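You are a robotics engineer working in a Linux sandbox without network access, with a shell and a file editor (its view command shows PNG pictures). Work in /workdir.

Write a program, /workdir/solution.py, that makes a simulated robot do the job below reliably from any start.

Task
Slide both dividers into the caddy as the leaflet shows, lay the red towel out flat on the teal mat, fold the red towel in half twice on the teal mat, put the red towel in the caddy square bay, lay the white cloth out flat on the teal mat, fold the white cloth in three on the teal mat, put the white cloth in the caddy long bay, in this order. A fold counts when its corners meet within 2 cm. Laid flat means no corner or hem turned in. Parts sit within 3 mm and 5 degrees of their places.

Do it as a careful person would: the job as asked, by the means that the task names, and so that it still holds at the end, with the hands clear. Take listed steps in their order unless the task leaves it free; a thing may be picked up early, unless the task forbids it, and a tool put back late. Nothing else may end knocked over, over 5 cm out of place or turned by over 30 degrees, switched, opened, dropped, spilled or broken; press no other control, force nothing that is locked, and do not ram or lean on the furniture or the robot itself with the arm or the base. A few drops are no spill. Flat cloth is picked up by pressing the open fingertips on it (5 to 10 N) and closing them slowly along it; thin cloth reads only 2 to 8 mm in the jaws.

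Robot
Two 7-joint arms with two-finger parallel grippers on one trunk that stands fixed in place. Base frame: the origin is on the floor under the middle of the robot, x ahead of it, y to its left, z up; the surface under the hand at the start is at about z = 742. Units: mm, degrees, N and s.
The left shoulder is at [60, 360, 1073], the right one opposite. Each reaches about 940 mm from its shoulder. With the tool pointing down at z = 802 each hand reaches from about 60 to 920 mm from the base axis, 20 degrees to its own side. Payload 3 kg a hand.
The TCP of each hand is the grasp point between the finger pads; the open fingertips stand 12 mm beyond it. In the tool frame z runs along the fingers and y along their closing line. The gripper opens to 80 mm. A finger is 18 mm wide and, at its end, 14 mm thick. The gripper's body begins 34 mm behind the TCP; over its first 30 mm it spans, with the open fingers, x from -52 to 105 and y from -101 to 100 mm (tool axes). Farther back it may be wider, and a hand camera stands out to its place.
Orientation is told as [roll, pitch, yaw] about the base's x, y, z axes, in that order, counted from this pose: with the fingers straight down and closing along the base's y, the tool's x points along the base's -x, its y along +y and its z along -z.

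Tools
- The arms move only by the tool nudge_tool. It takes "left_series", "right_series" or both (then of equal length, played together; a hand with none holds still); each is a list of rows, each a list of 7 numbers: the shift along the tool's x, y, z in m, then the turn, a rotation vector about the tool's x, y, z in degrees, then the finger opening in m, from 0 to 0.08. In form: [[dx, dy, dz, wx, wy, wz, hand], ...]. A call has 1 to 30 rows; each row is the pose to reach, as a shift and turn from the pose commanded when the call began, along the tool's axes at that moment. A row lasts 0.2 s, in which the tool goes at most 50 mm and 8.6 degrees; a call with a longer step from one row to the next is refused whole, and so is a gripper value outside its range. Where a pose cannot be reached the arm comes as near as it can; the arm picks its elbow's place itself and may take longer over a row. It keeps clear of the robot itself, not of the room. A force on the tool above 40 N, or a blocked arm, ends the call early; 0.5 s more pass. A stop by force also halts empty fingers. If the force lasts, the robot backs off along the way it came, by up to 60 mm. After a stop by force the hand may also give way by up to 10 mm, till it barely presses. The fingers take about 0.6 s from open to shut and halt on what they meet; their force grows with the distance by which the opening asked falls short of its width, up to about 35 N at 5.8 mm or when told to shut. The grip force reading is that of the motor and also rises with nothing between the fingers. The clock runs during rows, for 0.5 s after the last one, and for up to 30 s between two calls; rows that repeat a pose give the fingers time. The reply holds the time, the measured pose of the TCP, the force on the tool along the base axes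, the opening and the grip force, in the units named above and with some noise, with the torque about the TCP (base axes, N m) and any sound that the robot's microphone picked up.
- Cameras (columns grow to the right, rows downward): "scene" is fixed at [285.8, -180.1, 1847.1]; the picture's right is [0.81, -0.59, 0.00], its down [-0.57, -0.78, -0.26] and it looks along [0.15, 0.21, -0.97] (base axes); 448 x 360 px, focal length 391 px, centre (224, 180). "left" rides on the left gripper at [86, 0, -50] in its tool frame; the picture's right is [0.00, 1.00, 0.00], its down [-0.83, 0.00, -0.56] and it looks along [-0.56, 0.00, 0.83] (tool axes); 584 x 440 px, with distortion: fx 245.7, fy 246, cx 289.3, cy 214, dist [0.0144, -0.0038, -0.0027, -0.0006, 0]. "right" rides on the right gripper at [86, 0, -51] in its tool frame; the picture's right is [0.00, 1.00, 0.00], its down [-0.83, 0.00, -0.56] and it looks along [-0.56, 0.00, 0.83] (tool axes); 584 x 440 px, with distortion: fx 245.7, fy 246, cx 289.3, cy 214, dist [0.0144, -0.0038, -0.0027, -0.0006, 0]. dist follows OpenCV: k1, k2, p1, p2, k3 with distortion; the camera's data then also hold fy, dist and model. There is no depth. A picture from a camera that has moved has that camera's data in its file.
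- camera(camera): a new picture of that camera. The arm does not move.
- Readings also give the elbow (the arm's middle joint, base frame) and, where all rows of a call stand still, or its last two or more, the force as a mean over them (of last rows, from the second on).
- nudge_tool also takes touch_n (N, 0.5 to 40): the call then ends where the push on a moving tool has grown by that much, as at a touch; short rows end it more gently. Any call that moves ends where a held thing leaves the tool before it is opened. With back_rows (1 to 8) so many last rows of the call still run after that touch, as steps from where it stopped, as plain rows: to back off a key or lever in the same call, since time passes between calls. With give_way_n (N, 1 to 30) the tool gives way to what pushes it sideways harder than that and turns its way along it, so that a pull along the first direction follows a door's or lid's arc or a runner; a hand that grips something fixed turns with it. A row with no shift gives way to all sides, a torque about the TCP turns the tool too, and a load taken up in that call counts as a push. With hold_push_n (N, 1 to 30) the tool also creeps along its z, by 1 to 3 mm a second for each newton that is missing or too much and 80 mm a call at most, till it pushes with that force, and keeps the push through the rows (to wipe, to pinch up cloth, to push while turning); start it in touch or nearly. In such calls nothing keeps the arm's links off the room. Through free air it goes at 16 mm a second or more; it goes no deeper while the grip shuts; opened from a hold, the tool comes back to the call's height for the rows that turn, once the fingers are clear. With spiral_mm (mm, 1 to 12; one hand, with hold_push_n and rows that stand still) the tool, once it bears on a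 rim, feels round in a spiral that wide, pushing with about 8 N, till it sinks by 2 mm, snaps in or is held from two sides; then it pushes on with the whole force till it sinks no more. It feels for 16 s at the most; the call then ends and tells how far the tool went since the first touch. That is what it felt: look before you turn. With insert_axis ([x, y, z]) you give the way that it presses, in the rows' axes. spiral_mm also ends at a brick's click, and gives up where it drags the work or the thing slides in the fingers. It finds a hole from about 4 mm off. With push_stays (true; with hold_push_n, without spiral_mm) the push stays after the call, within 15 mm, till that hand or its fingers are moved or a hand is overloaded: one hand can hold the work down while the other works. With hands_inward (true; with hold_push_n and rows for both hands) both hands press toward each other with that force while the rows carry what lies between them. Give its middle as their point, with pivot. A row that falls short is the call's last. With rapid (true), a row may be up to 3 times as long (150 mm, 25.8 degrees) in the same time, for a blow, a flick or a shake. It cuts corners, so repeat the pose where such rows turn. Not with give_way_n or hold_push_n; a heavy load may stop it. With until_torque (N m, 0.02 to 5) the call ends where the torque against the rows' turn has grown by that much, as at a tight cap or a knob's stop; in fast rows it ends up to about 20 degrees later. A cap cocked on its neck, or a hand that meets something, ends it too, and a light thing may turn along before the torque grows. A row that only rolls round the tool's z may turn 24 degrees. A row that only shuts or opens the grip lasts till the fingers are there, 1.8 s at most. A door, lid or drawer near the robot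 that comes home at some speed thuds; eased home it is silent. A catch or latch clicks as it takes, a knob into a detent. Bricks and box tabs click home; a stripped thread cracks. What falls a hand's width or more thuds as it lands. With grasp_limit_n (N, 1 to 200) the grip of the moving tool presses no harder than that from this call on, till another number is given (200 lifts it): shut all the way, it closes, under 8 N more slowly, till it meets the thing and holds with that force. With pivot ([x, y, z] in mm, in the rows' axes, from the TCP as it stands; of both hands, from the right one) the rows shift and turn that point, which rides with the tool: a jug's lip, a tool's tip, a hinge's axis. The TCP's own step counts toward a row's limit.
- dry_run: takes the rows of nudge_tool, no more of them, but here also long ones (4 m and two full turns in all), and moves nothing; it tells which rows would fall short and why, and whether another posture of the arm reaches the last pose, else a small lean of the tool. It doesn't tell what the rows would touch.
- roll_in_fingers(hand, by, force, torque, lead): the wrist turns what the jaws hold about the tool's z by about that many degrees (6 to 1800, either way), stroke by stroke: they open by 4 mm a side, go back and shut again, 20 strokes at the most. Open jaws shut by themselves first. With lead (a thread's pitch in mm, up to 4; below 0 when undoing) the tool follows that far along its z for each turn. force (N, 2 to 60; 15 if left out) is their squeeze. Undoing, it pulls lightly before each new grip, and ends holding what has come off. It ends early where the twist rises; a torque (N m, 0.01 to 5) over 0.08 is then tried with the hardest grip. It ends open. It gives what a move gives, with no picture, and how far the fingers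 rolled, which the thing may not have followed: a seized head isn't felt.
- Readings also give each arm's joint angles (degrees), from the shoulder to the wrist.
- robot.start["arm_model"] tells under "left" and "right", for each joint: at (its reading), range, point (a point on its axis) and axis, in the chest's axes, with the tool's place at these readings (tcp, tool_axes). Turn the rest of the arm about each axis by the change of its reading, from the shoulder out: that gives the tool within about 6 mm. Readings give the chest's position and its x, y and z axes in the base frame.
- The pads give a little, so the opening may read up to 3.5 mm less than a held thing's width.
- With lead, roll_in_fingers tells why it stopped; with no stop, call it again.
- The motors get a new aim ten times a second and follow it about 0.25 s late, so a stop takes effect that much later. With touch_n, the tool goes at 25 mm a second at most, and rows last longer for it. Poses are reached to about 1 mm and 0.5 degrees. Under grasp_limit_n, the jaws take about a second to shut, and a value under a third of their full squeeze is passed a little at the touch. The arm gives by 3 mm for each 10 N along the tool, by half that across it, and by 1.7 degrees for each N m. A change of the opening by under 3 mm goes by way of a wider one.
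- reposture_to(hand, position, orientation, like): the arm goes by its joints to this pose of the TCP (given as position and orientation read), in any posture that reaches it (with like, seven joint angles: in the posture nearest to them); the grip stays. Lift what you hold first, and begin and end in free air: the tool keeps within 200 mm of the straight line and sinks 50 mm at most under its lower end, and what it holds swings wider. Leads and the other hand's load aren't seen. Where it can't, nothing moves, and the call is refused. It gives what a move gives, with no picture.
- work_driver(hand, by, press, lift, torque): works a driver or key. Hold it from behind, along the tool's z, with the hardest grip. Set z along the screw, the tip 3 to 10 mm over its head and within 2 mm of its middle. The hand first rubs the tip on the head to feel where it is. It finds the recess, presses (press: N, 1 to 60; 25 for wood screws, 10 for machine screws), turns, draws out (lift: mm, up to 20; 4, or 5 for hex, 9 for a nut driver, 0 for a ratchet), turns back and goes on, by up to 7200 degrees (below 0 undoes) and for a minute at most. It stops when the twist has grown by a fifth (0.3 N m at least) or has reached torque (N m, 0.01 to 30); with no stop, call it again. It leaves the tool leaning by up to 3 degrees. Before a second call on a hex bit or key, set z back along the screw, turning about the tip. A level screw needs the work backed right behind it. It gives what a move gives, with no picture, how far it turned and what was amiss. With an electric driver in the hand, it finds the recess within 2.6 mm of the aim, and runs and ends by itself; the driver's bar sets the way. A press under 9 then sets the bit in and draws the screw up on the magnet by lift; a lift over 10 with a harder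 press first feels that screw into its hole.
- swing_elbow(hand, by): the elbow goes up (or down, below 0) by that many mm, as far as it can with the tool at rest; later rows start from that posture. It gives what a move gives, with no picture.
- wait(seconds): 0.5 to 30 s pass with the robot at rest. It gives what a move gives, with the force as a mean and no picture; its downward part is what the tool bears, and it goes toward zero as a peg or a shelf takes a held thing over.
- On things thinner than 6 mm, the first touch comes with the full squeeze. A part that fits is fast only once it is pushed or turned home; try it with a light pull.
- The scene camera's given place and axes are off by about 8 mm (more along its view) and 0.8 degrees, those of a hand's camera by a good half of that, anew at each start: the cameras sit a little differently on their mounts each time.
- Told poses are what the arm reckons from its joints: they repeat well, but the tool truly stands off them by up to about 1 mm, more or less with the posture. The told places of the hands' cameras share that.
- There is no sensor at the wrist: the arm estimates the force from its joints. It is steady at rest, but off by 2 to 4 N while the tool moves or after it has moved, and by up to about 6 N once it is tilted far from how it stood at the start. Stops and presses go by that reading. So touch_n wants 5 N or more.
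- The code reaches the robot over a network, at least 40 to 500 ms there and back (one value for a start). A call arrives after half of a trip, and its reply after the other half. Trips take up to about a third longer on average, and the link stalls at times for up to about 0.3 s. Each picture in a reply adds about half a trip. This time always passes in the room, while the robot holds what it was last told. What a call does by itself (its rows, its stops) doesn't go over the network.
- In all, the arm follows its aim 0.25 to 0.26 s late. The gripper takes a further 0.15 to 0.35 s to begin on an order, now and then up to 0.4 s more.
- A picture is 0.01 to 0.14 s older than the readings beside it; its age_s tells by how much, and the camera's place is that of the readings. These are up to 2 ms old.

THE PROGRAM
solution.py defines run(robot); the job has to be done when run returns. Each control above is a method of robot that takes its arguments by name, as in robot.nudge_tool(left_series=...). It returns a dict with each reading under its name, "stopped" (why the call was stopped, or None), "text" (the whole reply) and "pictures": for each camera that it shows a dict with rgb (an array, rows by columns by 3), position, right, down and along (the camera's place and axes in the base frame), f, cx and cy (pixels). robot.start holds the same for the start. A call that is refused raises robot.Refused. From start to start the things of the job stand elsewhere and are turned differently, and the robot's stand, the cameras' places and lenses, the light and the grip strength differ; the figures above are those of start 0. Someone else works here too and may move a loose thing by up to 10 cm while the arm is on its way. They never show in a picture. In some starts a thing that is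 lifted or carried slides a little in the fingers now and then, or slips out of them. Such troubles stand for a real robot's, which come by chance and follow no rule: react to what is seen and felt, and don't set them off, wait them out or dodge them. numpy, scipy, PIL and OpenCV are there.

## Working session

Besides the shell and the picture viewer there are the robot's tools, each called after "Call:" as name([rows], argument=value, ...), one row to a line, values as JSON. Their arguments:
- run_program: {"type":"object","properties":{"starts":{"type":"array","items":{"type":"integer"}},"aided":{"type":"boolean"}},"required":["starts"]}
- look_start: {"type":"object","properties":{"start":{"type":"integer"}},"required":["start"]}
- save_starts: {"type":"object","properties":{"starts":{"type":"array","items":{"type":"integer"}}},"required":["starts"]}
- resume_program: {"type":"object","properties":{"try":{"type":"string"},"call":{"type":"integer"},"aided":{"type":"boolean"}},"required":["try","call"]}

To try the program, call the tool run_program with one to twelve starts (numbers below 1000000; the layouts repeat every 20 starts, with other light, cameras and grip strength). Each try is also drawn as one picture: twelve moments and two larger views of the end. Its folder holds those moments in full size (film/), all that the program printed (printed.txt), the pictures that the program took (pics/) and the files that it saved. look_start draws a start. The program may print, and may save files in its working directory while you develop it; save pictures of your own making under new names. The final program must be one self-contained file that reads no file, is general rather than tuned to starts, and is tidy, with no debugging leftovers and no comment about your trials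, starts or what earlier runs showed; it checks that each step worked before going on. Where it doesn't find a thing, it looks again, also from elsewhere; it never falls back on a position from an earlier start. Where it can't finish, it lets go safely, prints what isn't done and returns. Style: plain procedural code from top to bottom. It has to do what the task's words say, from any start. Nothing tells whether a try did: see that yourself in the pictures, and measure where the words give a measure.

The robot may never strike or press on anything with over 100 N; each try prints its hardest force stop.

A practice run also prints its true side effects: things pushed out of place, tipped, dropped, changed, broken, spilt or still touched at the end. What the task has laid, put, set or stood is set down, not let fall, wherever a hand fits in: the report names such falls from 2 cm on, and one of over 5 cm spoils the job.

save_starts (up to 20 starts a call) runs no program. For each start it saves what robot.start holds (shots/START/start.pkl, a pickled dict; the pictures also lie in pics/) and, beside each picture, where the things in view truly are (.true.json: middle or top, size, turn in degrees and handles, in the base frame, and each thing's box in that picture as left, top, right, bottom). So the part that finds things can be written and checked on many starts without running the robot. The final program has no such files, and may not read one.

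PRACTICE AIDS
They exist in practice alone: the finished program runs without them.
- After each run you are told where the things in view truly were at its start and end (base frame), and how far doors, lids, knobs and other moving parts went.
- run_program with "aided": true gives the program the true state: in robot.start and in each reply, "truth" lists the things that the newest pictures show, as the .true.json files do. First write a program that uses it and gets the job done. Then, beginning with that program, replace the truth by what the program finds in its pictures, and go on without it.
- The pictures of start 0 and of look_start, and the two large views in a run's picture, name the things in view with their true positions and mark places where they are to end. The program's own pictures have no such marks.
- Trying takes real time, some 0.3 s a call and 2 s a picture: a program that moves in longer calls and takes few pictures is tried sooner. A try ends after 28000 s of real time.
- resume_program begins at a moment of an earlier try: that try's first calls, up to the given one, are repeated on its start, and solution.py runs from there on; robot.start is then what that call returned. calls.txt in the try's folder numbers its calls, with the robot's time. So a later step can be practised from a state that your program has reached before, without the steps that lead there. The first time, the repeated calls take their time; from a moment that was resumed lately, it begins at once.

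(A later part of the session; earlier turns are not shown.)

```bash
cd /workdir/dev; sed -n 421,600p p60_cloth.py; cat e26.py; cat st27_9.py; cat e24.py
```

```text
def end_spot(cloth, way, side, inset):
    """The point of the edge at this end of a folded cloth that lies so far in from this side."""
    row = edge_point(cloth["border"], cloth["middle"], way) - 22 * way
    return edge_point(cloth["border"], edge_point(cloth["border"], row, side) - inset * side, way)


def far_edge_grips(cloth, slant, layers, insets):
    """Scoops for both far corners of a folded cloth, so far in from its left and right sides."""
    ahead, left = cloth_axes(cloth, slant)
    spots = {hand: end_spot(cloth, ahead, SIDE[hand] * left, inset) for hand, inset in zip(HANDS, insets)}
    gap = np.linalg.norm(spots["left"] - spots["right"])
    log("GRIPS", spots["left"], spots["right"], gap)  #D
    if gap < 88:
        raise Trouble("there is no room for both hands on the edge")
    return {hand: scoop_grip(spots[hand], -ahead, upright(hand, heading(ahead) - 90 * SIDE[hand], gap) if TUNE["both"] and gap < 165 else turned(heading(ahead) - 90 * SIDE[hand]),
                             TUNE["bite"][layers - 1], rise=TUNE["rise"][layers - 1]) for hand in HANDS}


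def fold_again(cloth):
    """Take the far end of the doubled cloth by both corners and lay it on the near end."""
    ahead, left = cloth_axes(cloth, SLANT)
    grips = far_edge_grips(cloth, SLANT, 2, TUNE["insets"])
    pinch_pair(grips)
    goals, gap = {}, np.linalg.norm(grips["left"]["end"] - grips["right"]["end"])
    for (hand, grip), inset in zip(grips.items(), TUNE["insets"]):
        end = end_spot(cloth, -ahead, SIDE[hand] * left, inset) + (grip["bite"] - TUNE["over"]) * ahead
        reach, goals[hand] = np.linalg.norm(end - grip["end"]) / 2, []
        for share, height, lean in ((0.12, 0.33 * reach, 0.2), (0.35, 0.58 * reach, 0.6), (0.55, 0.6 * reach, 0.9),
                                    (0.8, max(0.33 * reach + 8, TUNE["foldh"] + 8), 1), (0.97, TUNE["foldh"] + 4, 1), (1, TUNE["foldh"], 1)):
            pose = leaning(upright(hand, heading(ahead) - 90 * SIDE[hand], gap), -ahead, lean * TUNE["tilt"])
            goals[hand].append((at(grip["end"] + share * (end - grip["end"]), STATE["mat"]["z"] + height) - TIP * pose[:, 2], pose))
    carry(goals, step=16.0, rest=1)
    show("fold2"); [shot(h, "t_%04d_%s2" % (STATE["reading"]["time"], h[0])) for h in HANDS]; tshow("red towel", "hang")  #D
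    if TUNE["fall"]:
        drop_edge(HANDS, -ahead)
    release(HANDS, 56.0 if TUNE["fall"] else 28.0)
    return cloth["middle"] - CLOTH_SIDE / 4 * ahead


def fold_in_three(cloth):
    """Pinch a crease a third of the way in from the far hem and draw it over to the near hem."""
    ahead, left = cloth_axes(cloth)
    spots = {hand: crease_spot(cloth, SIDE[hand] * left, -ahead, TUNE["zshare"]) for hand in HANDS}
    pinch({hand: face_grip(spots[hand][0], upright(hand, heading(ahead) - 90 * SIDE[hand])) for hand in HANDS})
    carry({hand: [(over_mat(spots[hand][1] + (20 - TUNE["zover"] + back) * ahead, height),)
                  for back, height in ((130, 30), (75, 42), (25, 24), (0, 8))] for hand in HANDS}, step=16.0, rest=1)
    release(HANDS)
    return cloth["middle"] - CLOTH_SIDE / 3 * ahead


def lift_folded(cloth, slant, layers, insets):
    """Take the folded cloth by both ends of its far crease and lift it clear; returns the hands' gap and how long it hangs."""
    ahead, _ = cloth_axes(cloth, slant)
    grips = far_edge_grips(cloth, slant, layers, insets)
    pinch_pair(grips)
    held, gap = (grips["left"]["end"] + grips["right"]["end"]) / 2, hands_gap()
    hanging = np.linalg.norm(edge_point(cloth["border"], held, -ahead) - held)
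    carry(together(side_by_side(held - 0.25 * hanging * ahead, gap, 0.6 * hanging, heading(ahead)),
                   side_by_side(held - 0.6 * hanging * ahead, gap, hanging + CADDY_HEIGHT + 35, heading(ahead))), step=16.0)
    [shot(h, "t_%04d_%s1" % (STATE["reading"]["time"], h[0])) for h in HANDS]; tshow("red towel" if layers == 4 else "white cloth", "hang")  #D
    return gap, hanging


def leant_forward(middle, gap, height, turn, lean):
    poses = {hand: leaning(upright(hand, turn - 90 * SIDE[hand], gap), towards(turn), lean) for hand in HANDS}
    return {hand: (at(middle + SIDE[hand] * gap / 2 * across(towards(turn)), STATE["mat"]["z"] + height) - TIP * pose[:, 2], pose)
            for hand, pose in poses.items()}


def stow_square(cloth):
    """Take the folded towel by both ends of its last crease and trail it into the square bay."""
    gap, hanging = lift_folded(cloth, SLANT, 4, TUNE["insets"])
    turn = wrapped(STATE["caddy"]["angle"], 0, 90)
    way, bay, low = TUNE["stow"] * towards(turn), bay_middle("red"), TUNE["stowh"]
    end = (hanging - TUNE["bite"][3]) / 2 + 8
    if TUNE["stow"] > 0:
        steps = [(-112, hanging + 75, 24), (-112, hanging + 18, 24), (-72, hanging + 12, 18), (-50, hanging - 8, 12), (end - 8, low + 10, 2), (end, low, 0)]
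    else:
        steps = [(-120, hanging + 85, 0), (-120, hanging + 30, 0), (-72, hanging + 24, 0), (-50, hanging - 8, 0), (end - 8, low + 10, 0), (end, low, 0)]
    points = [leant_forward(bay + ahead * way, gap, height, turn, lean) for ahead, height, lean in steps]
    carry(points[0], step=18.0, rest=2); show("over bay")
    carry(together(*points[1:]), step=12.0, rest=1)
    show("stow"); [shot(h, "t_%04d_%s2" % (STATE["reading"]["time"], h[0])) for h in HANDS]  #D
    drop_edge(HANDS, way, 40.0)
    move({hand: (position(hand) + 90 * UP + at(30 * towards(turn), 0) * 0,) for hand in HANDS}, step=16.0)


def leant_apart(middle, gap, height, turn, share):
    """Waypoints for the hands one behind the other, the left wrist leaning to the left and the right one to the right."""
    poses = {hand: leaning(turned(turn - 90 * SIDE[hand]), towards(turn), share * lean) for hand, lean in (("left", 14), ("right", -12))}
    return {hand: (at(middle + SIDE[hand] * gap / 2 * across(towards(turn)), STATE["mat"]["z"] + height) - TIP * pose[:, 2], pose)
            for hand, pose in poses.items()}


def stow_strip(cloth):
    """Take the folded cloth by both ends and set it into the long bay, with the right elbow out of the left arm's way."""
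    gap, hanging = lift_folded(cloth, 0, 3, (18, 18))
    turn = wrapped(STATE["caddy"]["angle"], 0, 180) + 90
    left, bay, high, low = towards(turn), bay_middle("white"), hanging + CADDY_HEIGHT + 40, TUNE["stowh"]
    halfway = leant_apart(STATE["caddy"]["middle"] + 65 * left - 20 * towards(turn - 90), gap, high, turn - 55, 0.4)
    carry(halfway, step=18.0)
    STATE["reading"] = STATE["robot"].swing_elbow(hand="right", by=-60)
    nearly = leant_apart(bay + 50 * left, gap, high, turn - 30, 0.6)
    first, last = (-32, 18) if TUNE["stow"] > 0 else (32, -12)
    carry(together(nearly, leant_apart(bay, gap, high, turn - 10, 0.8), leant_apart(bay + first * left, gap, high, turn, 1.0)), step=18.0, rest=2)
    steps = [(0.0, hanging + 2, 1.0), (0.15, hanging - 3, 1.0), (0.65, hanging - 6, 0.9), (1.0, low, 0.8)]
    carry(together(*[leant_apart(bay + (first + share * (last - first)) * left, gap, max(height, low), turn, lean) for share, height, lean in steps]),
          step=8.0, rest=1)
    show("stow"); log("hanging", hanging); [shot(h, "t_%04d_%s2" % (STATE["reading"]["time"], h[0])) for h in HANDS]  #D
    if TUNE["stow"] > 0:
        set_grip({hand: 26.0 for hand in HANDS}, 2)
    else:
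        drop_edge(HANDS, -left, 30.0)
    move({hand: (position(hand) + 80 * UP,) for hand in HANDS}, step=16.0)
    move({"left": [nearly["left"], halfway["left"]]})


def bay_middle(colour):
    inner = CADDY_SIZE / 2 - CADDY_WALL
    if colour == "red":
        return in_caddy(STATE["caddy"], (SHORT_SLOT - 2 - inner) / 2, (LONG_SLOT + 2 + inner) / 2)
    return in_caddy(STATE["caddy"], 0, (LONG_SLOT - 2 - inner) / 2)


def do_red():
    cloth = flatten("red", np.array([450.0, 310.0]))
    cloth = see_cloth("red", fold_in_half(cloth))
    dcloth("red", cloth, "F1")  #D
    TUNE["shots"] = 1  #D
    cloth = see_cloth("red", fold_again(cloth))
    dcloth("red", cloth, "F2")  #D
    stow_square(cloth)


def do_white():
    cloth = flatten("white", np.array([620.0, 300.0]))
    cloth = see_cloth("white", fold_in_three(cloth))
    dcloth("white", cloth, "F1")  #D
    TUNE["shots"] = 1  #D
    stow_strip(cloth)
from numpy import array, float32, float64
import numpy as np
_ST={'balance': {'left': array([1.01124  , 1.       , 1.0724043], dtype=float32), 'right': array([1., 1., 1.], dtype=float32)}, 'mount': {'left': array([ 1.38930867, -1.71190848, -2.04600875, -0.20766552, -0.03529408,
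       -0.30204569]), 'right': array([0., 0., 0., 0., 0., 0.])}, 'mat': {'middle': array([525.32107078,  39.55205488]), 'angle': np.float64(0.24343136629462434), 'length': np.float64(341.3823138688363), 'width': np.float64(321.27107114223946), 'z': np.float64(742.3)}, 'caddy': {'middle': array([ 510., -295.]), 'angle': 0.0}}
def run(robot):
    dbegin(robot); STATE.update(_ST); TUNE.update(shots=1,push=8,tilt=10,foldh=20,fall=1,over=0,both=0,stow=1)
    cloth=spot_cloth([look('left')],'red'); dcloth('red',cloth,'F1')
    cloth=see_cloth('red',fold_again(cloth)); dcloth('red',cloth,'F2')
    stow_square(cloth)
    park('left'); look_down('right',bay_middle('red'),300); log('CLOTH',_N[0],'END',bay_middle('red')); tshow('red towel')
from numpy import array, float32, float64
import numpy as np
_ST={'balance': {'left': array([1.01124  , 1.       , 1.0724043], dtype=float32), 'right': array([1., 1., 1.], dtype=float32)}, 'mount': {'left': array([ 1.38930867, -1.71190848, -2.04600875, -0.20766552, -0.03529408,
       -0.30204569]), 'right': array([0., 0., 0., 0., 0., 0.])}, 'mat': {'middle': array([525.32107078,  39.55205488]), 'angle': np.float64(0.24343136629462434), 'length': np.float64(341.3823138688363), 'width': np.float64(321.27107114223946), 'z': np.float64(742.3)}, 'caddy': {'middle': array([ 510., -295.]), 'angle': 0.0}}
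def run(robot):
    dbegin(robot); v=variant(robot)
    k=[0,2,3,4,5,6,9,10,11,12,14,16].index(v)
    red=dict(prefer=1.0,rounds=4,good=0.925,**[dict(flip=0,drop=40),dict(flip=1,drop=24),dict(flip=1,drop=40)][k%3],
        **[dict(tilt=20,foldh=18,fall=0,over=0),dict(tilt=0,foldh=14,fall=1,over=0),dict(tilt=10,foldh=24,fall=1,over=0),dict(tilt=0,foldh=36,fall=1,over=-2)][k%4],
        stow=[1,-1][k//6], stowh=[24,32][k%2], insets=[(13,6),(10,6)][(k//2)%2])
    white=dict(prefer=0.0,rounds=4,good=0.925,flip=[0,0,0,1][k%4],drop=[40,40,48,36][k%4],stow=[1,-1][(k//3)%2],stowh=24,bite=(34,34,[48,44,48][k%3],48),shots=0)
    quickstate()
    try: quick_dividers()
    except Trouble as t: log('DIV',t); set_grip({'left':40.0})
    feel_mat('left'); calibrate('left')
    for col,var in (('red',red),('white',white)):
        TUNE.update(var); log('VAR',col,{a:b for a,b in var.items() if a not in('prefer','rounds','good','shots')})
        try:
            (do_red if col=='red' else do_white)()
            park('left'); look_down('right',bay_middle(col),300); log('CLOTH',_N[0],'END',bay_middle(col)); tshow(CLOTH_NAME[col])
        except Trouble as t:
            print('FAILED',t); log('FAILED',t); show()
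            if col=='red':
                try:
                    let_go(); c=see_cloth('red',work_place())
                    if c['middle'][1]>-140:
                        pinch({'left':dict(face_grip(c['middle'],turned(-45)),wide=70.0)})
                        move({"left": [(at(c['middle'],1000.0),), (np.array([450.0, -225.0, 1000.0]), turned(-45)), (np.array([450.0, -225.0, 830.0]),)]})
                        set_grip({"left": 60.0}); move({"left": (np.array([450.0, -225.0, 980.0]),)})
                except Trouble as t: log('FAILED',t); return
```

```bash
cd /workdir/dev; cat p20_vision.py p30_survey.py
```

```text
# ---------------------------------------------------------------- seeing

def mounted(view, mount):
    """The view as seen from a camera that sits off its told place by mount (shift, then turn, in its own axes)."""
    place, frame = view["told"]
    return dict(view, place=place + frame @ mount[:3],
                frame=frame @ Rotation.from_rotvec(mount[3:6], degrees=True).as_matrix())


def view_of(picture, hand):
    frame = Rotation.from_matrix(np.column_stack([picture["right"], picture["down"], picture["along"]])).as_matrix()
    lens = np.array([[picture["f"], 0, picture["cx"]], [0, picture.get("fy", picture["f"]), picture["cy"]], [0, 0, 1.0]])
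    view = mounted({"rgb": np.asarray(picture["rgb"], np.float32) * STATE["balance"][hand],
                    "told": (np.array(picture["position"], float), frame),
                    "lens": lens, "dist": np.array(picture.get("dist", np.zeros(5)), float),
                    "tcp": position(hand), "tool": axes(hand), "opening": opening(hand)}, STATE["mount"][hand])
    view["free"] = clear_of_hand(view)
    return view


def look(hand):
    return view_of(STATE["robot"].camera(camera=hand)["pictures"][hand], hand)


def pixels_of(view, points):
    """Where the points show in the picture; points out of sight get a place outside it."""
    local = (np.asarray(points, float) - view["place"]) @ view["frame"]
    depth = np.maximum(local[..., 2], 1e-6)
    x, y = local[..., 0] / depth, local[..., 1] / depth
    excess = np.maximum(np.hypot(x, y) / 1.9, 1.0)
    x, y = x / excess, y / excess
    k1, k2, p1, p2, k3 = view["dist"]
    r2 = x * x + y * y
    swell = 1 + r2 * (k1 + r2 * (k2 + r2 * k3))
    u = view["lens"][0, 0] * (x * swell + 2 * p1 * x * y + p2 * (r2 + 2 * x * x)) + view["lens"][0, 2]
    v = view["lens"][1, 1] * (y * swell + 2 * p2 * x * y + p1 * (r2 + 2 * y * y)) + view["lens"][1, 2]
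    return np.stack([u, v], axis=-1)


def rays_of(view, pixels):
    flat = cv2.undistortPoints(np.asarray(pixels, float).reshape(-1, 1, 2), view["lens"], view["dist"]).reshape(-1, 2)
    return np.column_stack([flat, np.ones(len(flat))]) @ view["frame"].T


def on_plane(view, pixels, point, normal=UP):
    """Where the pixels' rays meet the plane through the point."""
    rays = rays_of(view, pixels)
    return view["place"] + rays * ((np.asarray(point) - view["place"]) @ normal / (rays @ normal))[:, None]


def sample(image, pixels, outside=0.0):
    pixels = np.asarray(pixels, np.float32)
    return cv2.remap(image, pixels[..., 0].copy(), pixels[..., 1].copy(), cv2.INTER_LINEAR,
                     borderMode=cv2.BORDER_CONSTANT, borderValue=(outside,) * 3)


def tints(rgb):
    """Redness and blueness against green, each between -1 and 1 and free of brightness."""
    red, green, blue = np.moveaxis(cv2.GaussianBlur(rgb, (0, 0), 0.8), -1, 0)
    return (red - green) / (red + green + 6), (blue - green) / (blue + green + 6)


def light(view, weights):
    """A mix of the colour channels in linear light, in which blurred edges keep their place."""
    return (128 * (view["rgb"] / 128) ** 2.1) @ np.float32(weights)


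def colour_mask(rgb, colour):
    redness, blueness = tints(rgb)
    if colour == "teal":
        return (redness < -0.17) & (blueness > -0.2)
    if colour == "yellow":
        return (blueness < -0.6) & (redness < 0.4)
    if colour == "red":
        return (redness + 0.6 * blueness > 0.13) & (redness > 0.12) & (blueness > -0.45)
    neutral = (redness > -0.12) & (redness < 0.16) & (blueness > -0.15 + 0.2 * np.maximum(redness, 0))
    return neutral & (rgb.sum(axis=-1) > 12)


def blobs(mask, least):
    """The connected parts of a mask that have at least so many pixels, largest first."""
    count, labels, stats, _ = cv2.connectedComponentsWithStats(mask.astype(np.uint8), connectivity=4)
    order = 1 + np.argsort(-stats[1:, cv2.CC_STAT_AREA])
    return [labels == k for k in order if stats[k, cv2.CC_STAT_AREA] >= least]


def clear_of_hand(view):
    """The part of a hand's picture that its own fingers and body leave free."""
    free = np.ones(view["rgb"].shape[:2], np.uint8)
    half = view["opening"] / 2
    for side in (-1, 1):
        for box in ([(x, y, z) for x in (-14, 14) for y in (half - 4, half + 19) for z in (-14, 16)],
                    [(x, y, z) for x in (-16, 17) for y in (half + 2, half + 33) for z in (-6, -36)]):
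            corners = view["tcp"] + np.array(box) * [1, side, 1] @ view["tool"].T
            cv2.fillConvexPoly(free, cv2.convexHull(pixels_of(view, corners).astype(np.int32)), 0)
    body = view["tcp"] + np.array([[24, 0, -29]]) @ view["tool"].T
    free[max(int(pixels_of(view, body)[0, 1]), 0):] = 0
    return free


def plan(view, z, middle, half, grain=1.0):
    """A picture of the plane at height z from straight above: rows run along x, columns along y."""
    ticks = np.arange(-half, half + grain / 2, grain)
    xs, ys = np.meshgrid(middle[0] + ticks, middle[1] + ticks, indexing="ij")
    pixels = pixels_of(view, np.stack([xs, ys, np.full_like(xs, z)], axis=-1))
    return {"rgb": sample(view["rgb"], pixels), "seen": sample(view["free"].astype(np.float32), pixels) > 0.99,
            "origin": np.asarray(middle[:2], float) - half, "grain": grain}


def outline(chart, mask):
    """The outer border of a mask in a plan, as points in the base frame, counter-clockwise."""
    borders, _ = cv2.findContours(mask.astype(np.uint8), cv2.RETR_EXTERNAL, cv2.CHAIN_APPROX_NONE)
    points = chart["origin"] + max(borders, key=len)[:, 0, ::-1] * chart["grain"]
    return points if cv2.contourArea(points.astype(np.float32), True) > 0 else points[::-1]


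def box_round(points):
    """Middle, heading of the longer side, length and width of the least rectangle round the points."""
    middle, (length, width), angle = cv2.minAreaRect(np.asarray(points, np.float32))
    if length < width:
        length, width, angle = width, length, angle + 90
    return np.array(middle, float), wrapped(angle, 0, 180), length, width


def box_corners(middle, angle, length, width, z):
    along = towards(angle)
    return np.array([at(middle + a * along * length / 2 + b * across(along) * width / 2, z)
                     for a, b in ((-1, -1), (1, -1), (1, 1), (-1, 1))])


def edge_pixels(view, signal, start, end, inward, search, least):
    """Where the signal rises most steeply towards the inside, near the picture of the line from start to end."""
    shares = np.linspace(0.06, 0.94, 40)[:, None]
    points = start + (end - start) * shares
    base = pixels_of(view, points)
    run = pixels_of(view, points + unit(end - start)) - base
    normal = np.column_stack([-run[:, 1], run[:, 0]]) / np.maximum(np.linalg.norm(run, axis=1), 1e-9)[:, None]
    normal *= np.sign(np.sum(normal * (pixels_of(view, points + inward) - base), axis=1))[:, None]
    offsets = np.arange(-search - 2, search + 2.01, 0.25)
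    grid = base[:, None] + normal[:, None] * offsets[:, None]
    sideways = normal[:, None, ::-1] * [1, -1]
    profiles = np.mean([sample(signal, grid + k * sideways) for k in (-2, -1, 0, 1, 2)], axis=0)
    slopes = 4 * ndimage.gaussian_filter1d(profiles, 3.0, axis=1, order=1)
    peaks = 1 + np.argmax(slopes[:, 1:-1], axis=1)
    before, top, after = (slopes[np.arange(len(base)), peaks + k] for k in (-1, 0, 1))
    found = offsets[peaks] + 0.125 * (after - before) / np.maximum(2 * top - before - after, 1e-6)
    free = sample(view["free"].astype(np.float32), grid).min(axis=1) > 0.99
    return (base + normal * found[:, None])[free & (np.abs(found) < search) & (top > least)]


def misses(view, pixels, start, end):
    """How many pixels each of these lies off the picture of the line from start to end."""
    if not len(pixels):
        return np.zeros(0)
    return rays_of(view, pixels) @ unit(np.cross(start - view["place"], end - view["place"])) * view["lens"][0, 0]


# ---------------------------------------------------------------- the bench, the mat and the caddy

def lift_clear(hands):
    """Raise low hands straight up, clear of everything on the bench."""
    clear = STATE["mat"]["z"] + 150
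    low = {hand: (at(position(hand), clear),) for hand in hands if position(hand)[2] < clear - 10}
    if low:
        move(low)


def park(*hands):
    """Raise the hands and draw them back to their own sides."""
    lift_clear(hands)
    for hand in hands:
        place = np.array([410.0, 470.0 * SIDE[hand], STATE["mat"]["z"] + 270])
        if np.linalg.norm(position(hand) - place) < 10:
            continue
        if not holding(hand):
            swing(hand, place, turned(-30 * SIDE[hand]))
        if np.linalg.norm(position(hand) - place) > 10:
            move({hand: (place, turned(-30 * SIDE[hand]))})


def let_go():
    """Set down on the mat whatever the hands hold, and draw them back."""
    for hand in HANDS:
        if holding(hand):
            if not holding(other(hand)):
                park(other(hand))
                over = at(STATE["mat"]["middle"], max(position(hand)[2], STATE["mat"]["z"] + 150))
                move({hand: [(at(position(hand), over[2]),), (over, turned())]})
            lowering = {each: (at(position(each), STATE["mat"]["z"] + TIP + 6),) for each in HANDS if holding(each)}
            move(lowering, step=5.0, touch_n=8)
            set_grip({each: 40.0 for each in lowering}, 2)
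    park(*HANDS)


def look_down(hand, xy, height, yaw=0.0):
    """A picture from that high over a point of the bench."""
    place, pose = camera_pose(at(xy, STATE["mat"]["z"] + height), yaw)
    lift_clear([hand])
    if abs(elbow_offset(hand)) > 25:
        swing(hand, place, pose)
    go({hand: (place, pose, 80.0)}, rest=1)
    return look(hand)


def search(finder, what, hands=HANDS):
    """Look over the bench, from one place after another, until the finder gives something."""
    for x, y, height in ((520, 290, 450), (500, 130, 480), (650, 400, 480), (400, 480, 420)):
        for hand in (hand for hand in hands if not holding(hand)):
            if abs(position(other(hand))[1]) < 380 and y < 250:
                park(other(hand))
            found = finder(look_down(hand, (x, y * SIDE[hand]), height))
            if found is not None:
                return found
    raise Trouble(f"the {what} was not found")


def spot_mat(view):
    chart = plan(view, STATE["mat"]["z"], view["place"], 600, 2.0)
    for part in blobs(colour_mask(chart["rgb"], "teal"), 10000)[:1]:
        middle, angle, length, width = box_round(outline(chart, part))
        if width > 0.75 * MAT_SIZE[1]:
            return {"middle": middle, "angle": angle, "length": length, "width": width, "z": STATE["mat"]["z"]}
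    return None


def feel_mat(hand):
    """Find the mat's height by resting the shut fingertips on it."""
    mat = STATE["mat"]
    go({hand: [(at(mat["middle"], mat["z"] + 160), turned(), 0.0), (at(mat["middle"], mat["z"] + TIP + 18),)]}, rest=1)
    if not move({hand: (at(mat["middle"], mat["z"] - 10),)}, step=3.0, touch_n=6):
        raise Trouble("the mat was not felt")
    play({hand: [(position(hand), axes(hand), 0.0)] * 6}, hold_push_n=6)
    show("felt", [hand])  #D
    mat["z"] = position(hand)[2] - TIP - 0.5
    go({hand: (position(hand) + 100 * UP, None, 80.0)})


def calibrate(hand):
    """Find how the hand's camera truly sits, and the mat's place, from views of the mat's edges."""
    mat = STATE["mat"]
    views = []
    for ahead, height, yaw, pitch in ((0, 350, -75 * SIDE[hand], 24), (0, 350, 75 * SIDE[hand], 24),
                                      (-140, 220, 0, -3), (35, 260, 0, 36)):
        go({hand: camera_pose(at(mat["middle"] + [ahead, 0], mat["z"] + height), yaw, pitch)}, rest=1)
        views.append(look(hand))
    guess = np.array([0, 0, 0, 0, 0, 0, *mat["middle"], mat["angle"], mat["length"], mat["width"], mat["z"]], float)
    for reach in (22, 6, 2.5):
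        corners = box_corners(guess[6:8], *guess[8:])
        edges = [(view, k, edge_pixels(mounted(view, guess), light(view, (-1, 1, 0)), corners[k - 1], corners[k],
                                       unit(2 * corners.mean(axis=0) - corners[k - 1] - corners[k]), reach, 3))
                 for view in views for k in range(4)]

        def errors(values):
            box = box_corners(values[6:8], *values[8:])
            return np.concatenate([misses(mounted(view, values), pixels, box[k - 1], box[k]) for view, k, pixels in edges]
                                  + [values[:3] / 20, values[3:6] / 2, [2 * (values[11] - mat["z"])]])

        guess = least_squares(errors, guess, loss="soft_l1", f_scale=0.3).x
    if np.sum(np.abs(errors(guess)) < 0.5) < 250:
        raise Trouble(f"the {hand} camera could not be set by the mat's edges")
    STATE["mount"][hand] = guess[:6]
    STATE["mat"] = {"middle": guess[6:8], "angle": guess[8], "length": guess[9], "width": guess[10], "z": mat["z"]}
    log("calibrated", hand, guess)  #D
    tint = np.median(views[0]["rgb"][colour_mask(views[0]["rgb"], "teal")], axis=0)
    STATE["balance"][hand] = np.float32(MAT_TINT * tint[1] / tint)


def mat_heading():
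    return wrapped(STATE["mat"]["angle"], 0, 90)


def on_mat(ahead, left):
    """A point given from the mat's middle, along its sides."""
    return STATE["mat"]["middle"] + ahead * towards(mat_heading()) + left * across(towards(mat_heading()))


def rim_level():
    return STATE["mat"]["z"] - MAT_THICKNESS + CADDY_HEIGHT


def spot_caddy(view):
    """The caddy's rough place: a grey square with coloured bench all round it."""
    grain = 4.0
    chart = plan(view, rim_level(), view["place"], 560, grain)
    grey = np.where(chart["seen"], 2.0 * colour_mask(chart["rgb"], "grey") - 1, 0).astype(np.float32)
    ticks = np.arange(-60, 61) * grain
    xs, ys = np.meshgrid(ticks, ticks, indexing="ij")
    best = (0.0, None)
    for angle in range(-45, 45, 3):
        c, s = towards(angle)
        inside = CADDY_SIZE / 2 - np.maximum(np.abs(c * xs + s * ys), np.abs(c * ys - s * xs))
        band, ring = (inside > 0) & (inside < 40), (inside < 0) & (inside > -14)
        score = cv2.filter2D(grey, -1, np.float32(band / band.sum() - ring / ring.sum()), borderType=cv2.BORDER_CONSTANT)
        if score.max() > best[0]:
            cell = np.array(np.unravel_index(np.argmax(score), score.shape))
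            best = (score.max(), {"middle": chart["origin"] + cell * grain, "angle": float(angle)})
    return best[1] if best[0] > 1.1 else None


def fit_caddy(view, caddy):
    """The caddy's exact place, from the outline of its rounded rim; None if the picture does not bear it out."""
    signal = -np.abs(light(view, (1, -1, 0))) - np.abs(light(view, (0, 1, -1)))
    yellow = ndimage.binary_dilation(colour_mask(view["rgb"], "yellow"), iterations=2)
    view = dict(view, free=view["free"] & ~yellow)
    guess = np.array([*caddy["middle"], caddy["angle"], 0.0])

    def sides(values):
        for k in range(4):
            outward = towards(values[2] + 90 * k)
            from_outside = (view["place"][:2] - values[:2]) @ outward > CADDY_SIZE / 2
            z = rim_level() + values[3] - (CADDY_HEIGHT - 2 if from_outside else 2)
            middle = values[:2] + outward * (CADDY_SIZE / 2 - 2)
            yield at(middle - 150 * across(outward), z), at(middle + 150 * across(outward), z), at(outward, 0)

    for reach in (12, 4, 2):
        edges = [edge_pixels(view, signal, start + 2 * outward, end + 2 * outward, -outward, reach, 2.5)
                 for start, end, outward in sides(guess)]

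        def errors(values):
            parts = [[values[3] / 2], (values[:3] - guess[:3]) / 100]
            for pixels, (start, end, outward) in zip(edges, sides(values)):
                clear = unit(np.cross(end - start, start - view["place"]))
                clear *= 2 * np.sign(clear @ outward)
                parts.append(misses(view, pixels, start + clear, end + clear))
            return parts

        guess = least_squares(lambda values: np.concatenate(errors(values)), guess, loss="cauchy", f_scale=0.5).x
    agreeing = [np.sum(np.abs(part) < 0.8) for part in errors(guess)[2:]]
    if sorted(agreeing)[1] < 6 or sum(agreeing) < 40:
        return None
    return {"middle": guess[:2], "angle": guess[2]}


def in_caddy(caddy, along, left):
    """A point given in the caddy's own axes: along the long divider, and towards the short one's side."""
    return caddy["middle"] + along * towards(caddy["angle"]) + left * across(towards(caddy["angle"]))


def ribs_show(view, caddy):
    """How plainly ribs show where the leaflet has the three slots, on walls that are otherwise smooth."""
    wall = CADDY_SIZE / 2 - 8
    shade = np.log(cv2.GaussianBlur(view["rgb"].mean(axis=2), (0, 0), 0.6) + 8)
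    total = 0.0
    for slot, run in (((-wall, LONG_SLOT), (0, 1)), ((wall, LONG_SLOT), (0, 1)), ((SHORT_SLOT, wall), (1, 0))):
        grid = [[at(in_caddy(caddy, *(np.array(slot) + k * np.array(run))), rim_level() - depth) for k in range(-14, 15)]
                for depth in range(4, 28, 4)]
        total += np.abs(np.diff(sample(shade, pixels_of(view, grid)), axis=1)).mean()
    return total


def find_caddy():
    """Find the caddy and which way round it stands."""
    for height in (360, 420):
        caddy = search(spot_caddy, "caddy", ("right", "left"))
        hand = nearer_hand(caddy["middle"])
        hand = other(hand) if holding(hand) else hand
        park(other(hand))
        view = look_down(hand, caddy["middle"], height)
        caddy = fit_caddy(view, spot_caddy(view) or caddy)
        if caddy is not None:
            ways = [dict(caddy, angle=wrapped(caddy["angle"] + turn)) for turn in (0, 90, 180, 270)]
            STATE["caddy"] = max(ways, key=lambda way: ribs_show(view, way))
            return
    raise Trouble("the caddy's rim was not made out")


def survey():
    """Find the mat, set both cameras by it, and find the caddy."""
    STATE["mat"] = search(spot_mat, "teal mat")
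    for hand in ("right", "left"):
        park(other(hand))
        if hand == "right":
            feel_mat(hand)
        calibrate(hand)
    park("left")
    find_caddy()
```

```bash
cd /workdir/dev; cat p50_cloth_seeing.py dbg.py; cat /tmp/r.sh; cat brief.py sheet.py
```

```text
# ---------------------------------------------------------------- seeing cloth

def white_mask(chart):
    """What is pale and colourless on the bench, leaving out the caddy and whatever stands behind the mat."""
    grey = colour_mask(chart["rgb"], "grey")
    parts = blobs(ndimage.binary_opening(~grey & chart["seen"] & (chart["rgb"].sum(axis=-1) > 90), iterations=3), 3000)
    if not parts:
        return np.zeros_like(grey)
    coloured, bench = np.any(parts, axis=0), np.zeros(grey.shape, np.uint8)
    cv2.fillConvexPoly(bench, cv2.convexHull(np.argwhere(coloured)[:, ::-1].astype(np.int32)), 1)
    size = CADDY_SIZE + 6
    for box in (box_corners(STATE["caddy"]["middle"], STATE["caddy"]["angle"], size, size, 0),
                box_corners(on_mat(MAT_SIZE[0] / 2 + 208, 0), mat_heading(), 400, MAT_SIZE[1], 0)):
        cv2.fillConvexPoly(bench, np.int32((box[:, :2] - chart["origin"]) / chart["grain"])[:, ::-1], 0)
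    return grey & (bench > 0) & (chart["rgb"][..., 1] > 0.7 * np.median(chart["rgb"][coloured, 1]))


def spot_cloth(views, colour):
    """The cloth's outline and shading, and whether all of it shows; glare, which moves from view to view, drops out."""
    middle = np.mean([view["place"] for view in views], axis=0)
    charts = [plan(view, STATE["mat"]["z"] + 2, middle, 380) for view in views]
    chart, seen = charts[0], np.all([chart["seen"] for chart in charts], axis=0)
    masks = [colour_mask(chart["rgb"], "red") if colour == "red" else white_mask(chart) for chart in charts]
    mask = ndimage.binary_opening(np.all(masks, axis=0) & seen, iterations=2)
    hidden = ~ndimage.binary_erosion(seen, iterations=3)
    shade = np.log(cv2.GaussianBlur(chart["rgb"].sum(axis=2), (0, 0), 1.0) + 20)
    found = []
    for part in blobs(mask, 6000)[:4]:
        part = cv2.morphologyEx(part.astype(np.uint8), cv2.MORPH_CLOSE, cv2.getStructuringElement(cv2.MORPH_ELLIPSE, (17, 17))) > 0
        border = resampled(outline(chart, part))
        inner = ndimage.binary_erosion(ndimage.binary_fill_holes(part), iterations=5)
        if box_round(border)[2] < 1.55 * CLOTH_SIDE and box_round(border)[3] > 45:
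            found.append(dict(box_of(border), border=border, whole=not (part & hidden).any(),
                              points=chart["origin"] + np.argwhere(inner), shades=shade[inner]))
    return max(found, key=lambda cloth: cloth["whole"], default=None)


def see_cloth(colour, near):
    """Look down on the cloth, which is thought to lie near this point."""
    for _ in range(4):
        hand = "left" if near[1] > -170 else "right"
        park(other(hand))
        asides = (80, -80) if colour == "white" and np.abs(from_mat(near)).max() > 70 else (0,)
        found = spot_cloth([look_down(hand, np.minimum(near + [0, aside], [620, 440]), 380) for aside in asides], colour)
        cloth = found or search(lambda view: spot_cloth([view], colour), CLOTH_NAME[colour])
        if found and cloth["whole"] and np.linalg.norm(cloth["middle"] - near) < 110:
            return cloth
        near = cloth["middle"]
    raise Trouble(f"the {CLOTH_NAME[colour]} is not seen whole")


def box_of(border):
    """The least rectangle round an outline, and how far its worst corner is from the outline."""
    middle, angle, length, width = box_round(border)
    gaps = [np.linalg.norm(border - corner[:2], axis=1).min() for corner in box_corners(middle, angle, length, width, 0)]
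    return {"middle": middle, "angle": angle, "length": length, "width": width, "gap": max(gaps),
            "area": cv2.contourArea(border.astype(np.float32))}


def unevenness(cloth, point, radius):
    """How much the cloth's shading varies round a point: about 0 where it lies smooth, 1 or more at a fold."""
    shades = cloth["shades"][np.linalg.norm(cloth["points"] - point, axis=1) < radius]
    return math.log((shades.std() + 0.004) / 0.016) if len(shades) > 20 else 2.0


def resampled(border, spacing=1.0):
    """A closed line, smoothed and with evenly spaced points."""
    border = ndimage.gaussian_filter1d(border.astype(float), 1.2, axis=0, mode="wrap")
    loop = np.vstack([border, border[:1]])
    run = np.concatenate([[0.0], np.cumsum(np.linalg.norm(np.diff(loop, axis=0), axis=1))])
    marks = np.arange(0, run[-1], spacing)
    return np.column_stack([np.interp(marks, run, loop[:, k]) for k in (0, 1)])


def corners_of(cloth):
    """The tips of an outline, in order round it, each with the two edges that leave it and a mark for how like a true corner it is."""
    border, count = cloth["border"], len(cloth["border"])
    ahead, behind = np.roll(border, -14, axis=0) - border, border - np.roll(border, 14, axis=0)
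    bend = np.degrees(np.arctan2(behind[:, 0] * ahead[:, 1] - behind[:, 1] * ahead[:, 0], np.sum(ahead * behind, axis=1)))
    corners = []
    for k in np.flatnonzero((bend > 42) & (bend == ndimage.maximum_filter1d(bend, 25, mode="wrap"))):
        edges, waviness = [], 0.0
        for way in (1, -1):
            points = border[(k + way * np.arange(4, 30)) % count]
            direction = np.linalg.svd(points - points.mean(axis=0), full_matrices=False)[2][0]
            direction *= np.sign(direction @ (points[-1] - points[0]))
            edges.append((points.mean(axis=0), direction))
            waviness += np.std((points - points.mean(axis=0)) @ across(direction))
        angle = (heading(edges[1][1]) - heading(edges[0][1])) % 360
        tip, bluntness = border[k], 10.0
        if 30 < angle < 140:
            meeting = edges[0][0] + edges[0][1] * np.linalg.solve(np.column_stack([edges[0][1], -edges[1][1]]), edges[1][0] - edges[0][0])[0]
            bluntness = np.linalg.norm(meeting - tip)
            tip = meeting if bluntness < 4 else tip
        flaw = abs(angle - 88) / 18 + waviness / 2 + max(bluntness - 2, 0) / 6 + 1.4 * unevenness(cloth, tip, 22)
        corners.append({"tip": tip, "index": k, "angle": angle, "inward": towards(heading(edges[0][1]) + angle / 2), "flaw": flaw})
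    return corners


# ---- debugging helpers (not part of the final program)
import pickle, time, json
_T0 = time.time()
_STARTS = [[440.7, 390.9, 1061.3, 482.9, -54.1, 1009.8], [567.7, 380.4, 1040.0, 558.8, -120.7, 1001.8], [484.6, 297.8, 989.7, 409.2, -33.4, 1062.1], [543.4, 417.4, 992.3, 481.3, -61.7, 1011.0], [444.5, 288.9, 980.6, 482.6, -48.0, 1041.8], [448.1, 360.9, 1049.0, 538.0, -112.3, 989.2], [492.8, 434.7, 1067.6, 621.3, -107.8, 1082.1], [507.5, 372.0, 1026.2, 482.2, -53.0, 1015.3], [522.2, 314.7, 1016.4, 407.7, -43.5, 1079.7], [492.3, 339.7, 1021.4, 600.6, -125.3, 1082.4], [548.1, 420.9, 1014.2, 406.9, -55.6, 1047.4], [482.6, 345.3, 1042.8, 408.4, -41.6, 1068.1], [538.2, 365.0, 1080.3, 478.6, -78.6, 1016.0], [399.6, 351.4, 1047.3, 577.4, -138.1, 985.7], [511.2, 396.5, 981.2, 581.6, -145.9, 1032.3], [469.8, 300.3, 1062.8, 667.0, -125.9, 1005.1], [430.6, 339.7, 1015.6, 409.0, -33.8, 1086.0], [574.8, 385.6, 1053.0, 409.4, -35.6, 1048.1], [544.4, 383.7, 1066.9, 615.1, -102.4, 1083.8], [452.5, 311.0, 1042.3, 614.8, -114.5, 1047.4]]
def variant(robot):
    p = np.array(robot.start["left_position"] + robot.start["right_position"])
    return int(np.argmin([np.linalg.norm(p - q) for q in _STARTS]))
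def log(*a):
    with open("log.txt", "a") as f:
        print("[%.0f|%.0f]" % (STATE["reading"]["time"], time.time() - _T0), *[np.round(x, 1).tolist() if isinstance(x, (np.ndarray, float, np.floating)) else x for x in a], file=f)
def show(tag="", hands=HANDS):
    r = STATE["reading"]
    log(tag, *[f"{h[0]}: {r[h+'_position']} {r[h+'_orientation']} F{r[h+'_wrist_force']} w{r[h+'_grip_width']} g{r[h+'_grasp_force']}" for h in hands], r["stopped"] or "")
def tfind(name, r=None):
    for t in (r or STATE["reading"]).get("truth") or []:
        if t["name"] == name: return t
def tshow(name, tag=""):
    t = tfind(name)
    if t and "own_corners" in t: log(tag, name, [[int(v) for v in c] for c in t["own_corners"]], "open", 100*t["lies_open"], "top", t["top_z"])
    elif t: log(tag, name, t.get("centre"), t.get("yaw"), t.get("tilt"))
    return t
def shot(cam, name):
    r = STATE["robot"].camera(camera=cam)
    q = dict(r["pictures"][cam]); q["truth"] = r.get("truth"); q["cam"] = cam
    q["read"] = {k: v for k, v in STATE["reading"].items() if k not in ("pictures", "truth", "arm_model")}
    pickle.dump(q, open(name + ".pkl", "wb"))
    if r.get("truth"): STATE["reading"]["truth"] = r["truth"]
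    return q
def dbegin(robot):
    STATE.update(robot=robot, reading=robot.start, grip={h: (0.0 if robot.start[h + "_grasp_force"] > 10 else robot.start[h + "_grip_width"]) for h in HANDS})
    STATE.update(balance={h: np.ones(3, np.float32) for h in HANDS}, mount={h: np.zeros(6) for h in HANDS}, mat={"z": SURFACE})
_N = [0]
def look(hand):
    _N[0] += 1
    r = STATE["robot"].camera(camera=hand)
    q = dict(r["pictures"][hand]); q["truth"] = r.get("truth"); q["cam"] = hand
    q["read"] = {k: v for k, v in STATE["reading"].items() if k not in ("pictures", "truth", "arm_model")}
    q["state"] = {k: v for k, v in STATE.items() if k not in ("robot", "reading")}
    import sys
    q["caller"] = [sys._getframe(k).f_code.co_name for k in (1, 2)]
    pickle.dump(q, open("v%03d.pkl" % _N[0], "wb"))
    if r.get("truth"): STATE["reading"]["truth"] = r["truth"]
    log("look", _N[0], hand, *q["caller"])
    return view_of(q, hand)
def watch_arm():
    j = np.radians(STATE["reading"]["left_joint angles"]); m = 316 * np.sin(-j[1]) * np.sin(j[0])
    if m > 105: log("WALL", int(m), position("left").astype(int).tolist(), np.degrees(j).astype(int).tolist())
def dcloth(colour, b, tag=""):
    log("CLOTH", _N[0], tag, b["middle"], b["angle"], "LxW", b["length"], b["width"], "gap", b["gap"], "area%", 100 * b["area"] / CLOTH_SIDE ** 2)
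    tshow(CLOTH_NAME[colour])
def quick(robot):
    """Stand-in for the survey: one calibration of the left camera."""
    STATE["mat"] = {"middle": np.array([525.0, 40.0]), "angle": 0.0, "length": 340.0, "width": 320.0, "z": 742.0}
    STATE["caddy"] = {"middle": np.array([510.0, -295.0]), "angle": 0.0}
    park("right"); calibrate("left")
def quickstate():
    STATE["mat"] = {"middle": np.array([525.0, 40.0]), "angle": 0.0, "length": 340.0, "width": 320.0, "z": 742.0}
    STATE["caddy"] = {"middle": np.array([510.0, -295.0]), "angle": 0.0}
def quick_dividers():
    """Open loop, for cloth experiments only."""
    park("right")
    for kind, y in (("long", 472.5), ("short", 417.0)):
        plate = standing_plate(kind, (510.0, y), 0.0, 794.0); goal = seated_plate(kind)
        held = take_divider("left", plate, goal)
        hover, pose = hand_for(held, goal, 70)
        go({"left": [(at(position("left"), hover[2]),), (hover, pose)]}, step=40.0)
        settle("left", *hand_for(held, goal, 42))
        move({"left": hand_for(held, goal, -2)}, step=5.0, touch_n=9); show("put " + kind, ["left"])
        set_grip({"left": 20.0}); go({"left": (position("left") + 90 * UP,)})
def quick_red_away():
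    grip = {"start": np.array([449.0, 309.0]), "end": np.array([449.0, 309.0]), "wide": 70.0, "pose": turned(-45)}
    pinch({"left": grip})
    move({"left": [(np.array([449.0, 309.0, 1000.0]),), (np.array([450.0, -225.0, 1000.0]), turned(-45)), (np.array([450.0, -225.0, 830.0]),)]})
    set_grip({"left": 60.0}); move({"left": (np.array([450.0, -225.0, 980.0]),)})
cd /workdir; date; d=$(ls -dt runs/* | head -1); echo $d; python3 dev/brief.py $(basename $d | cut -c1-3 | sed 's/^0*//'); grep "hang\|over bay\|stow\|fold2" $d/log.txt | cut -c1-200
python3 - $d <<'P'
exec(open('/workdir/dev/off.py').read())
d=sys.argv[1]; ims=[]
for f in sorted(glob.glob(d+'/t_*')):
    im=np.array(pickle.load(open(f,'rb'))['rgb']).astype(np.float32)[100:420,129:449]; im=255*(im/255)**0.7
    im=np.clip(cv2.resize(im,(250,250),interpolation=cv2.INTER_AREA),0,255).astype(np.uint8); cv2.putText(im,f[-13:-4],(2,12),0,0.45,(255,255,0),1); ims.append(im)
for l in [l.split() for l in open(d+'/log.txt')]:
    if l[1:2]==['CLOTH'] and l[3] in('F2','END'):
        v=loadv(d,int(l[2])); txt=' '.join(l); mid=np.array(eval(txt[txt.index('[',2):txt.index(']',txt.index('[',2))+1]))
        c=plan(v,748,mid,125,1.0); im=np.clip(c['rgb']*1.3,0,255).astype(np.uint8).copy()
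        for t in v['truth'].values():
            for p in t.get('own_corners',[]): cv2.circle(im,tuple(int(x) for x in ((np.array(p[:2])-c['origin']))[::-1]),2,(0,255,0))
        ims.append(im[::-1,::-1][:250,:250].copy())
tile(ims,5,'v/b.png')
P
# usage: brief.py run : one compact line per event
exec(open('/workdir/dev/off.py').read())
import ast
def corners(l): return np.array(ast.literal_eval(l[l.index('[[',):l.index(']]')+2]),float)
for d in runs(int(sys.argv[1])):
    s=d.split('start')[1]
    if sys.argv[2:] and s not in sys.argv[2:]: continue
    L=[l.strip().split(' ',1)[1].strip() for l in open(d+'/log.txt') if l.startswith('[')]; out=[]; tag=''
    for l in L:
        w=l.split()
        if not w: continue
        if w[0]=='VAR': out.append('\n  '+l[4:].replace("'","").replace(' ',''))
        elif w[0]=='CLOTH':
            tag=w[2] if w[2] in('F1','F2','END') else ''
            m=re.search(r'\] (\S+) LxW (\S+) (\S+) gap (\S+) area% (\S+)',l)
            if m: ang=float(m[1]); size=f"{float(m[2]):.0f}x{float(m[3]):.0f}g{float(m[4]):.0f}a{float(m[5]):.0f}"
            else: size=''; ang=0.0
        elif '[[' in l and ('red towel' in l or 'white cloth' in l) and w[0]!='hang':
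            c=corners(l); op=re.search(r'open (\d+)',l)[1]; red='red' in l
            if not tag: out.append(f"[{size} {op}%]")
            elif red:
                D=np.linalg.norm(c[:,None]-c[None],axis=2); D2=np.linalg.norm(c[:,None,:2]-c[None,:,:2],axis=2)
                if tag=='F1': out.append(f"\n   F1 {size} miss {np.sort((D+np.eye(4)*999).min(1))[[0,3]].round().astype(int)} flat{np.sort((D2+np.eye(4)*999).min(1))[[0,3]].round().astype(int)}")
                else:
                    a=towards(45 if tag=='F2' else 0); q=np.column_stack([(c-c[c[:,2].argmin()])[:,:2]@np.column_stack([a,across(a)]),c[:,2]-742]).astype(int)
                    out.append(f"\n   {tag} {size} max {D.max():.0f}/{D2.max():.0f} {q.tolist()} top {l.split()[-1]}".replace(', ',','))
            else:
                a=towards(wrapped(ang,0,90) if tag=='F1' else 90); q=lambda i,j:[int(v) for v in (*((c[j]-c[i])[:2]@np.column_stack([a,across(a)])),c[j,2]-c[i,2])]
                out.append(f"\n   {tag} {size} L{q(0,3)} R{q(1,2)} top {l.split()[-1]}".replace(', ',',')+(f" at{c.mean(0)[:2].astype(int)}" if tag=='END' else ''))
        elif w[0] in('LAY','FETCH','DRAW','UNFOLD','SMOOTH'): out.append(w[0])
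        elif w[0]=='WALL': out.append('W'+w[1])
        elif w[0]=='GRIPS': out.append('G'+w[-1][:5])
        elif w[0]=='JOLT': out.append('j')
        elif w[0]=='raised': out.append('('+' '.join(w[1:-1])+')')
        elif w[0]=='STOP' and 'changed by as much' not in l: out.append('STOP:'+l[16:80])
        elif w[0] in('TROUBLE','FAILED','DIV','NOT','CHECK'): out.append(l[:80])
    print(s,' '.join(out))
# usage: sheet.py run [starts...] : plan pictures at each CLOTH line, one row per start
exec(open('/workdir/dev/off.py').read())
n=int(sys.argv[1]); want=[int(a) for a in sys.argv[2:]]; rows=[]; S=int(os.environ.get('S',190)); C=int(os.environ.get('C',8))
for d in runs(n):
    s=int(d.split('start')[1])
    if want and s not in want: continue
    ims=[]; L=[l.split() for l in open(d+'/log.txt')]
    for i,l in enumerate(L):
        if l[1:2]==['CLOTH']:
            v=loadv(d,int(l[2])); txt=' '.join(l); mid=np.array(eval(txt[txt.index('[',2):txt.index(']',txt.index('[',2))+1]))
            c=plan(v,STATE['mat']['z']+2,mid,175,1.0); im=cv2.resize(np.clip(c['rgb']*1.15,0,255).astype(np.uint8),(S,S),interpolation=cv2.INTER_AREA)
            for t in v['truth'].values():
                if 'own_corners' in t:
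                    for p in t['own_corners']: cv2.circle(im,tuple(int(x) for x in ((np.array(p[:2])-c['origin'])*S/351)[::-1]),3,(0,255,0))
            act=[m[1] for m in L[i+1:i+4] if m[1] in('LAY','DRAW','LIFT','TAUT','TUG','FETCH')]
            cv2.putText(im,f"{s}:{l[2]} {act[0] if act else ''}",(2,11),0,0.4,(255,255,0),1); ims.append(im)
    if os.environ.get('LAST'): ims=ims[-int(os.environ['LAST']):]
    if not os.environ.get('PACK'):
        while len(ims)%C: ims.append(np.zeros((S,S,3),np.uint8))
    rows+=ims
tile(rows,C,'v/a.png')
```

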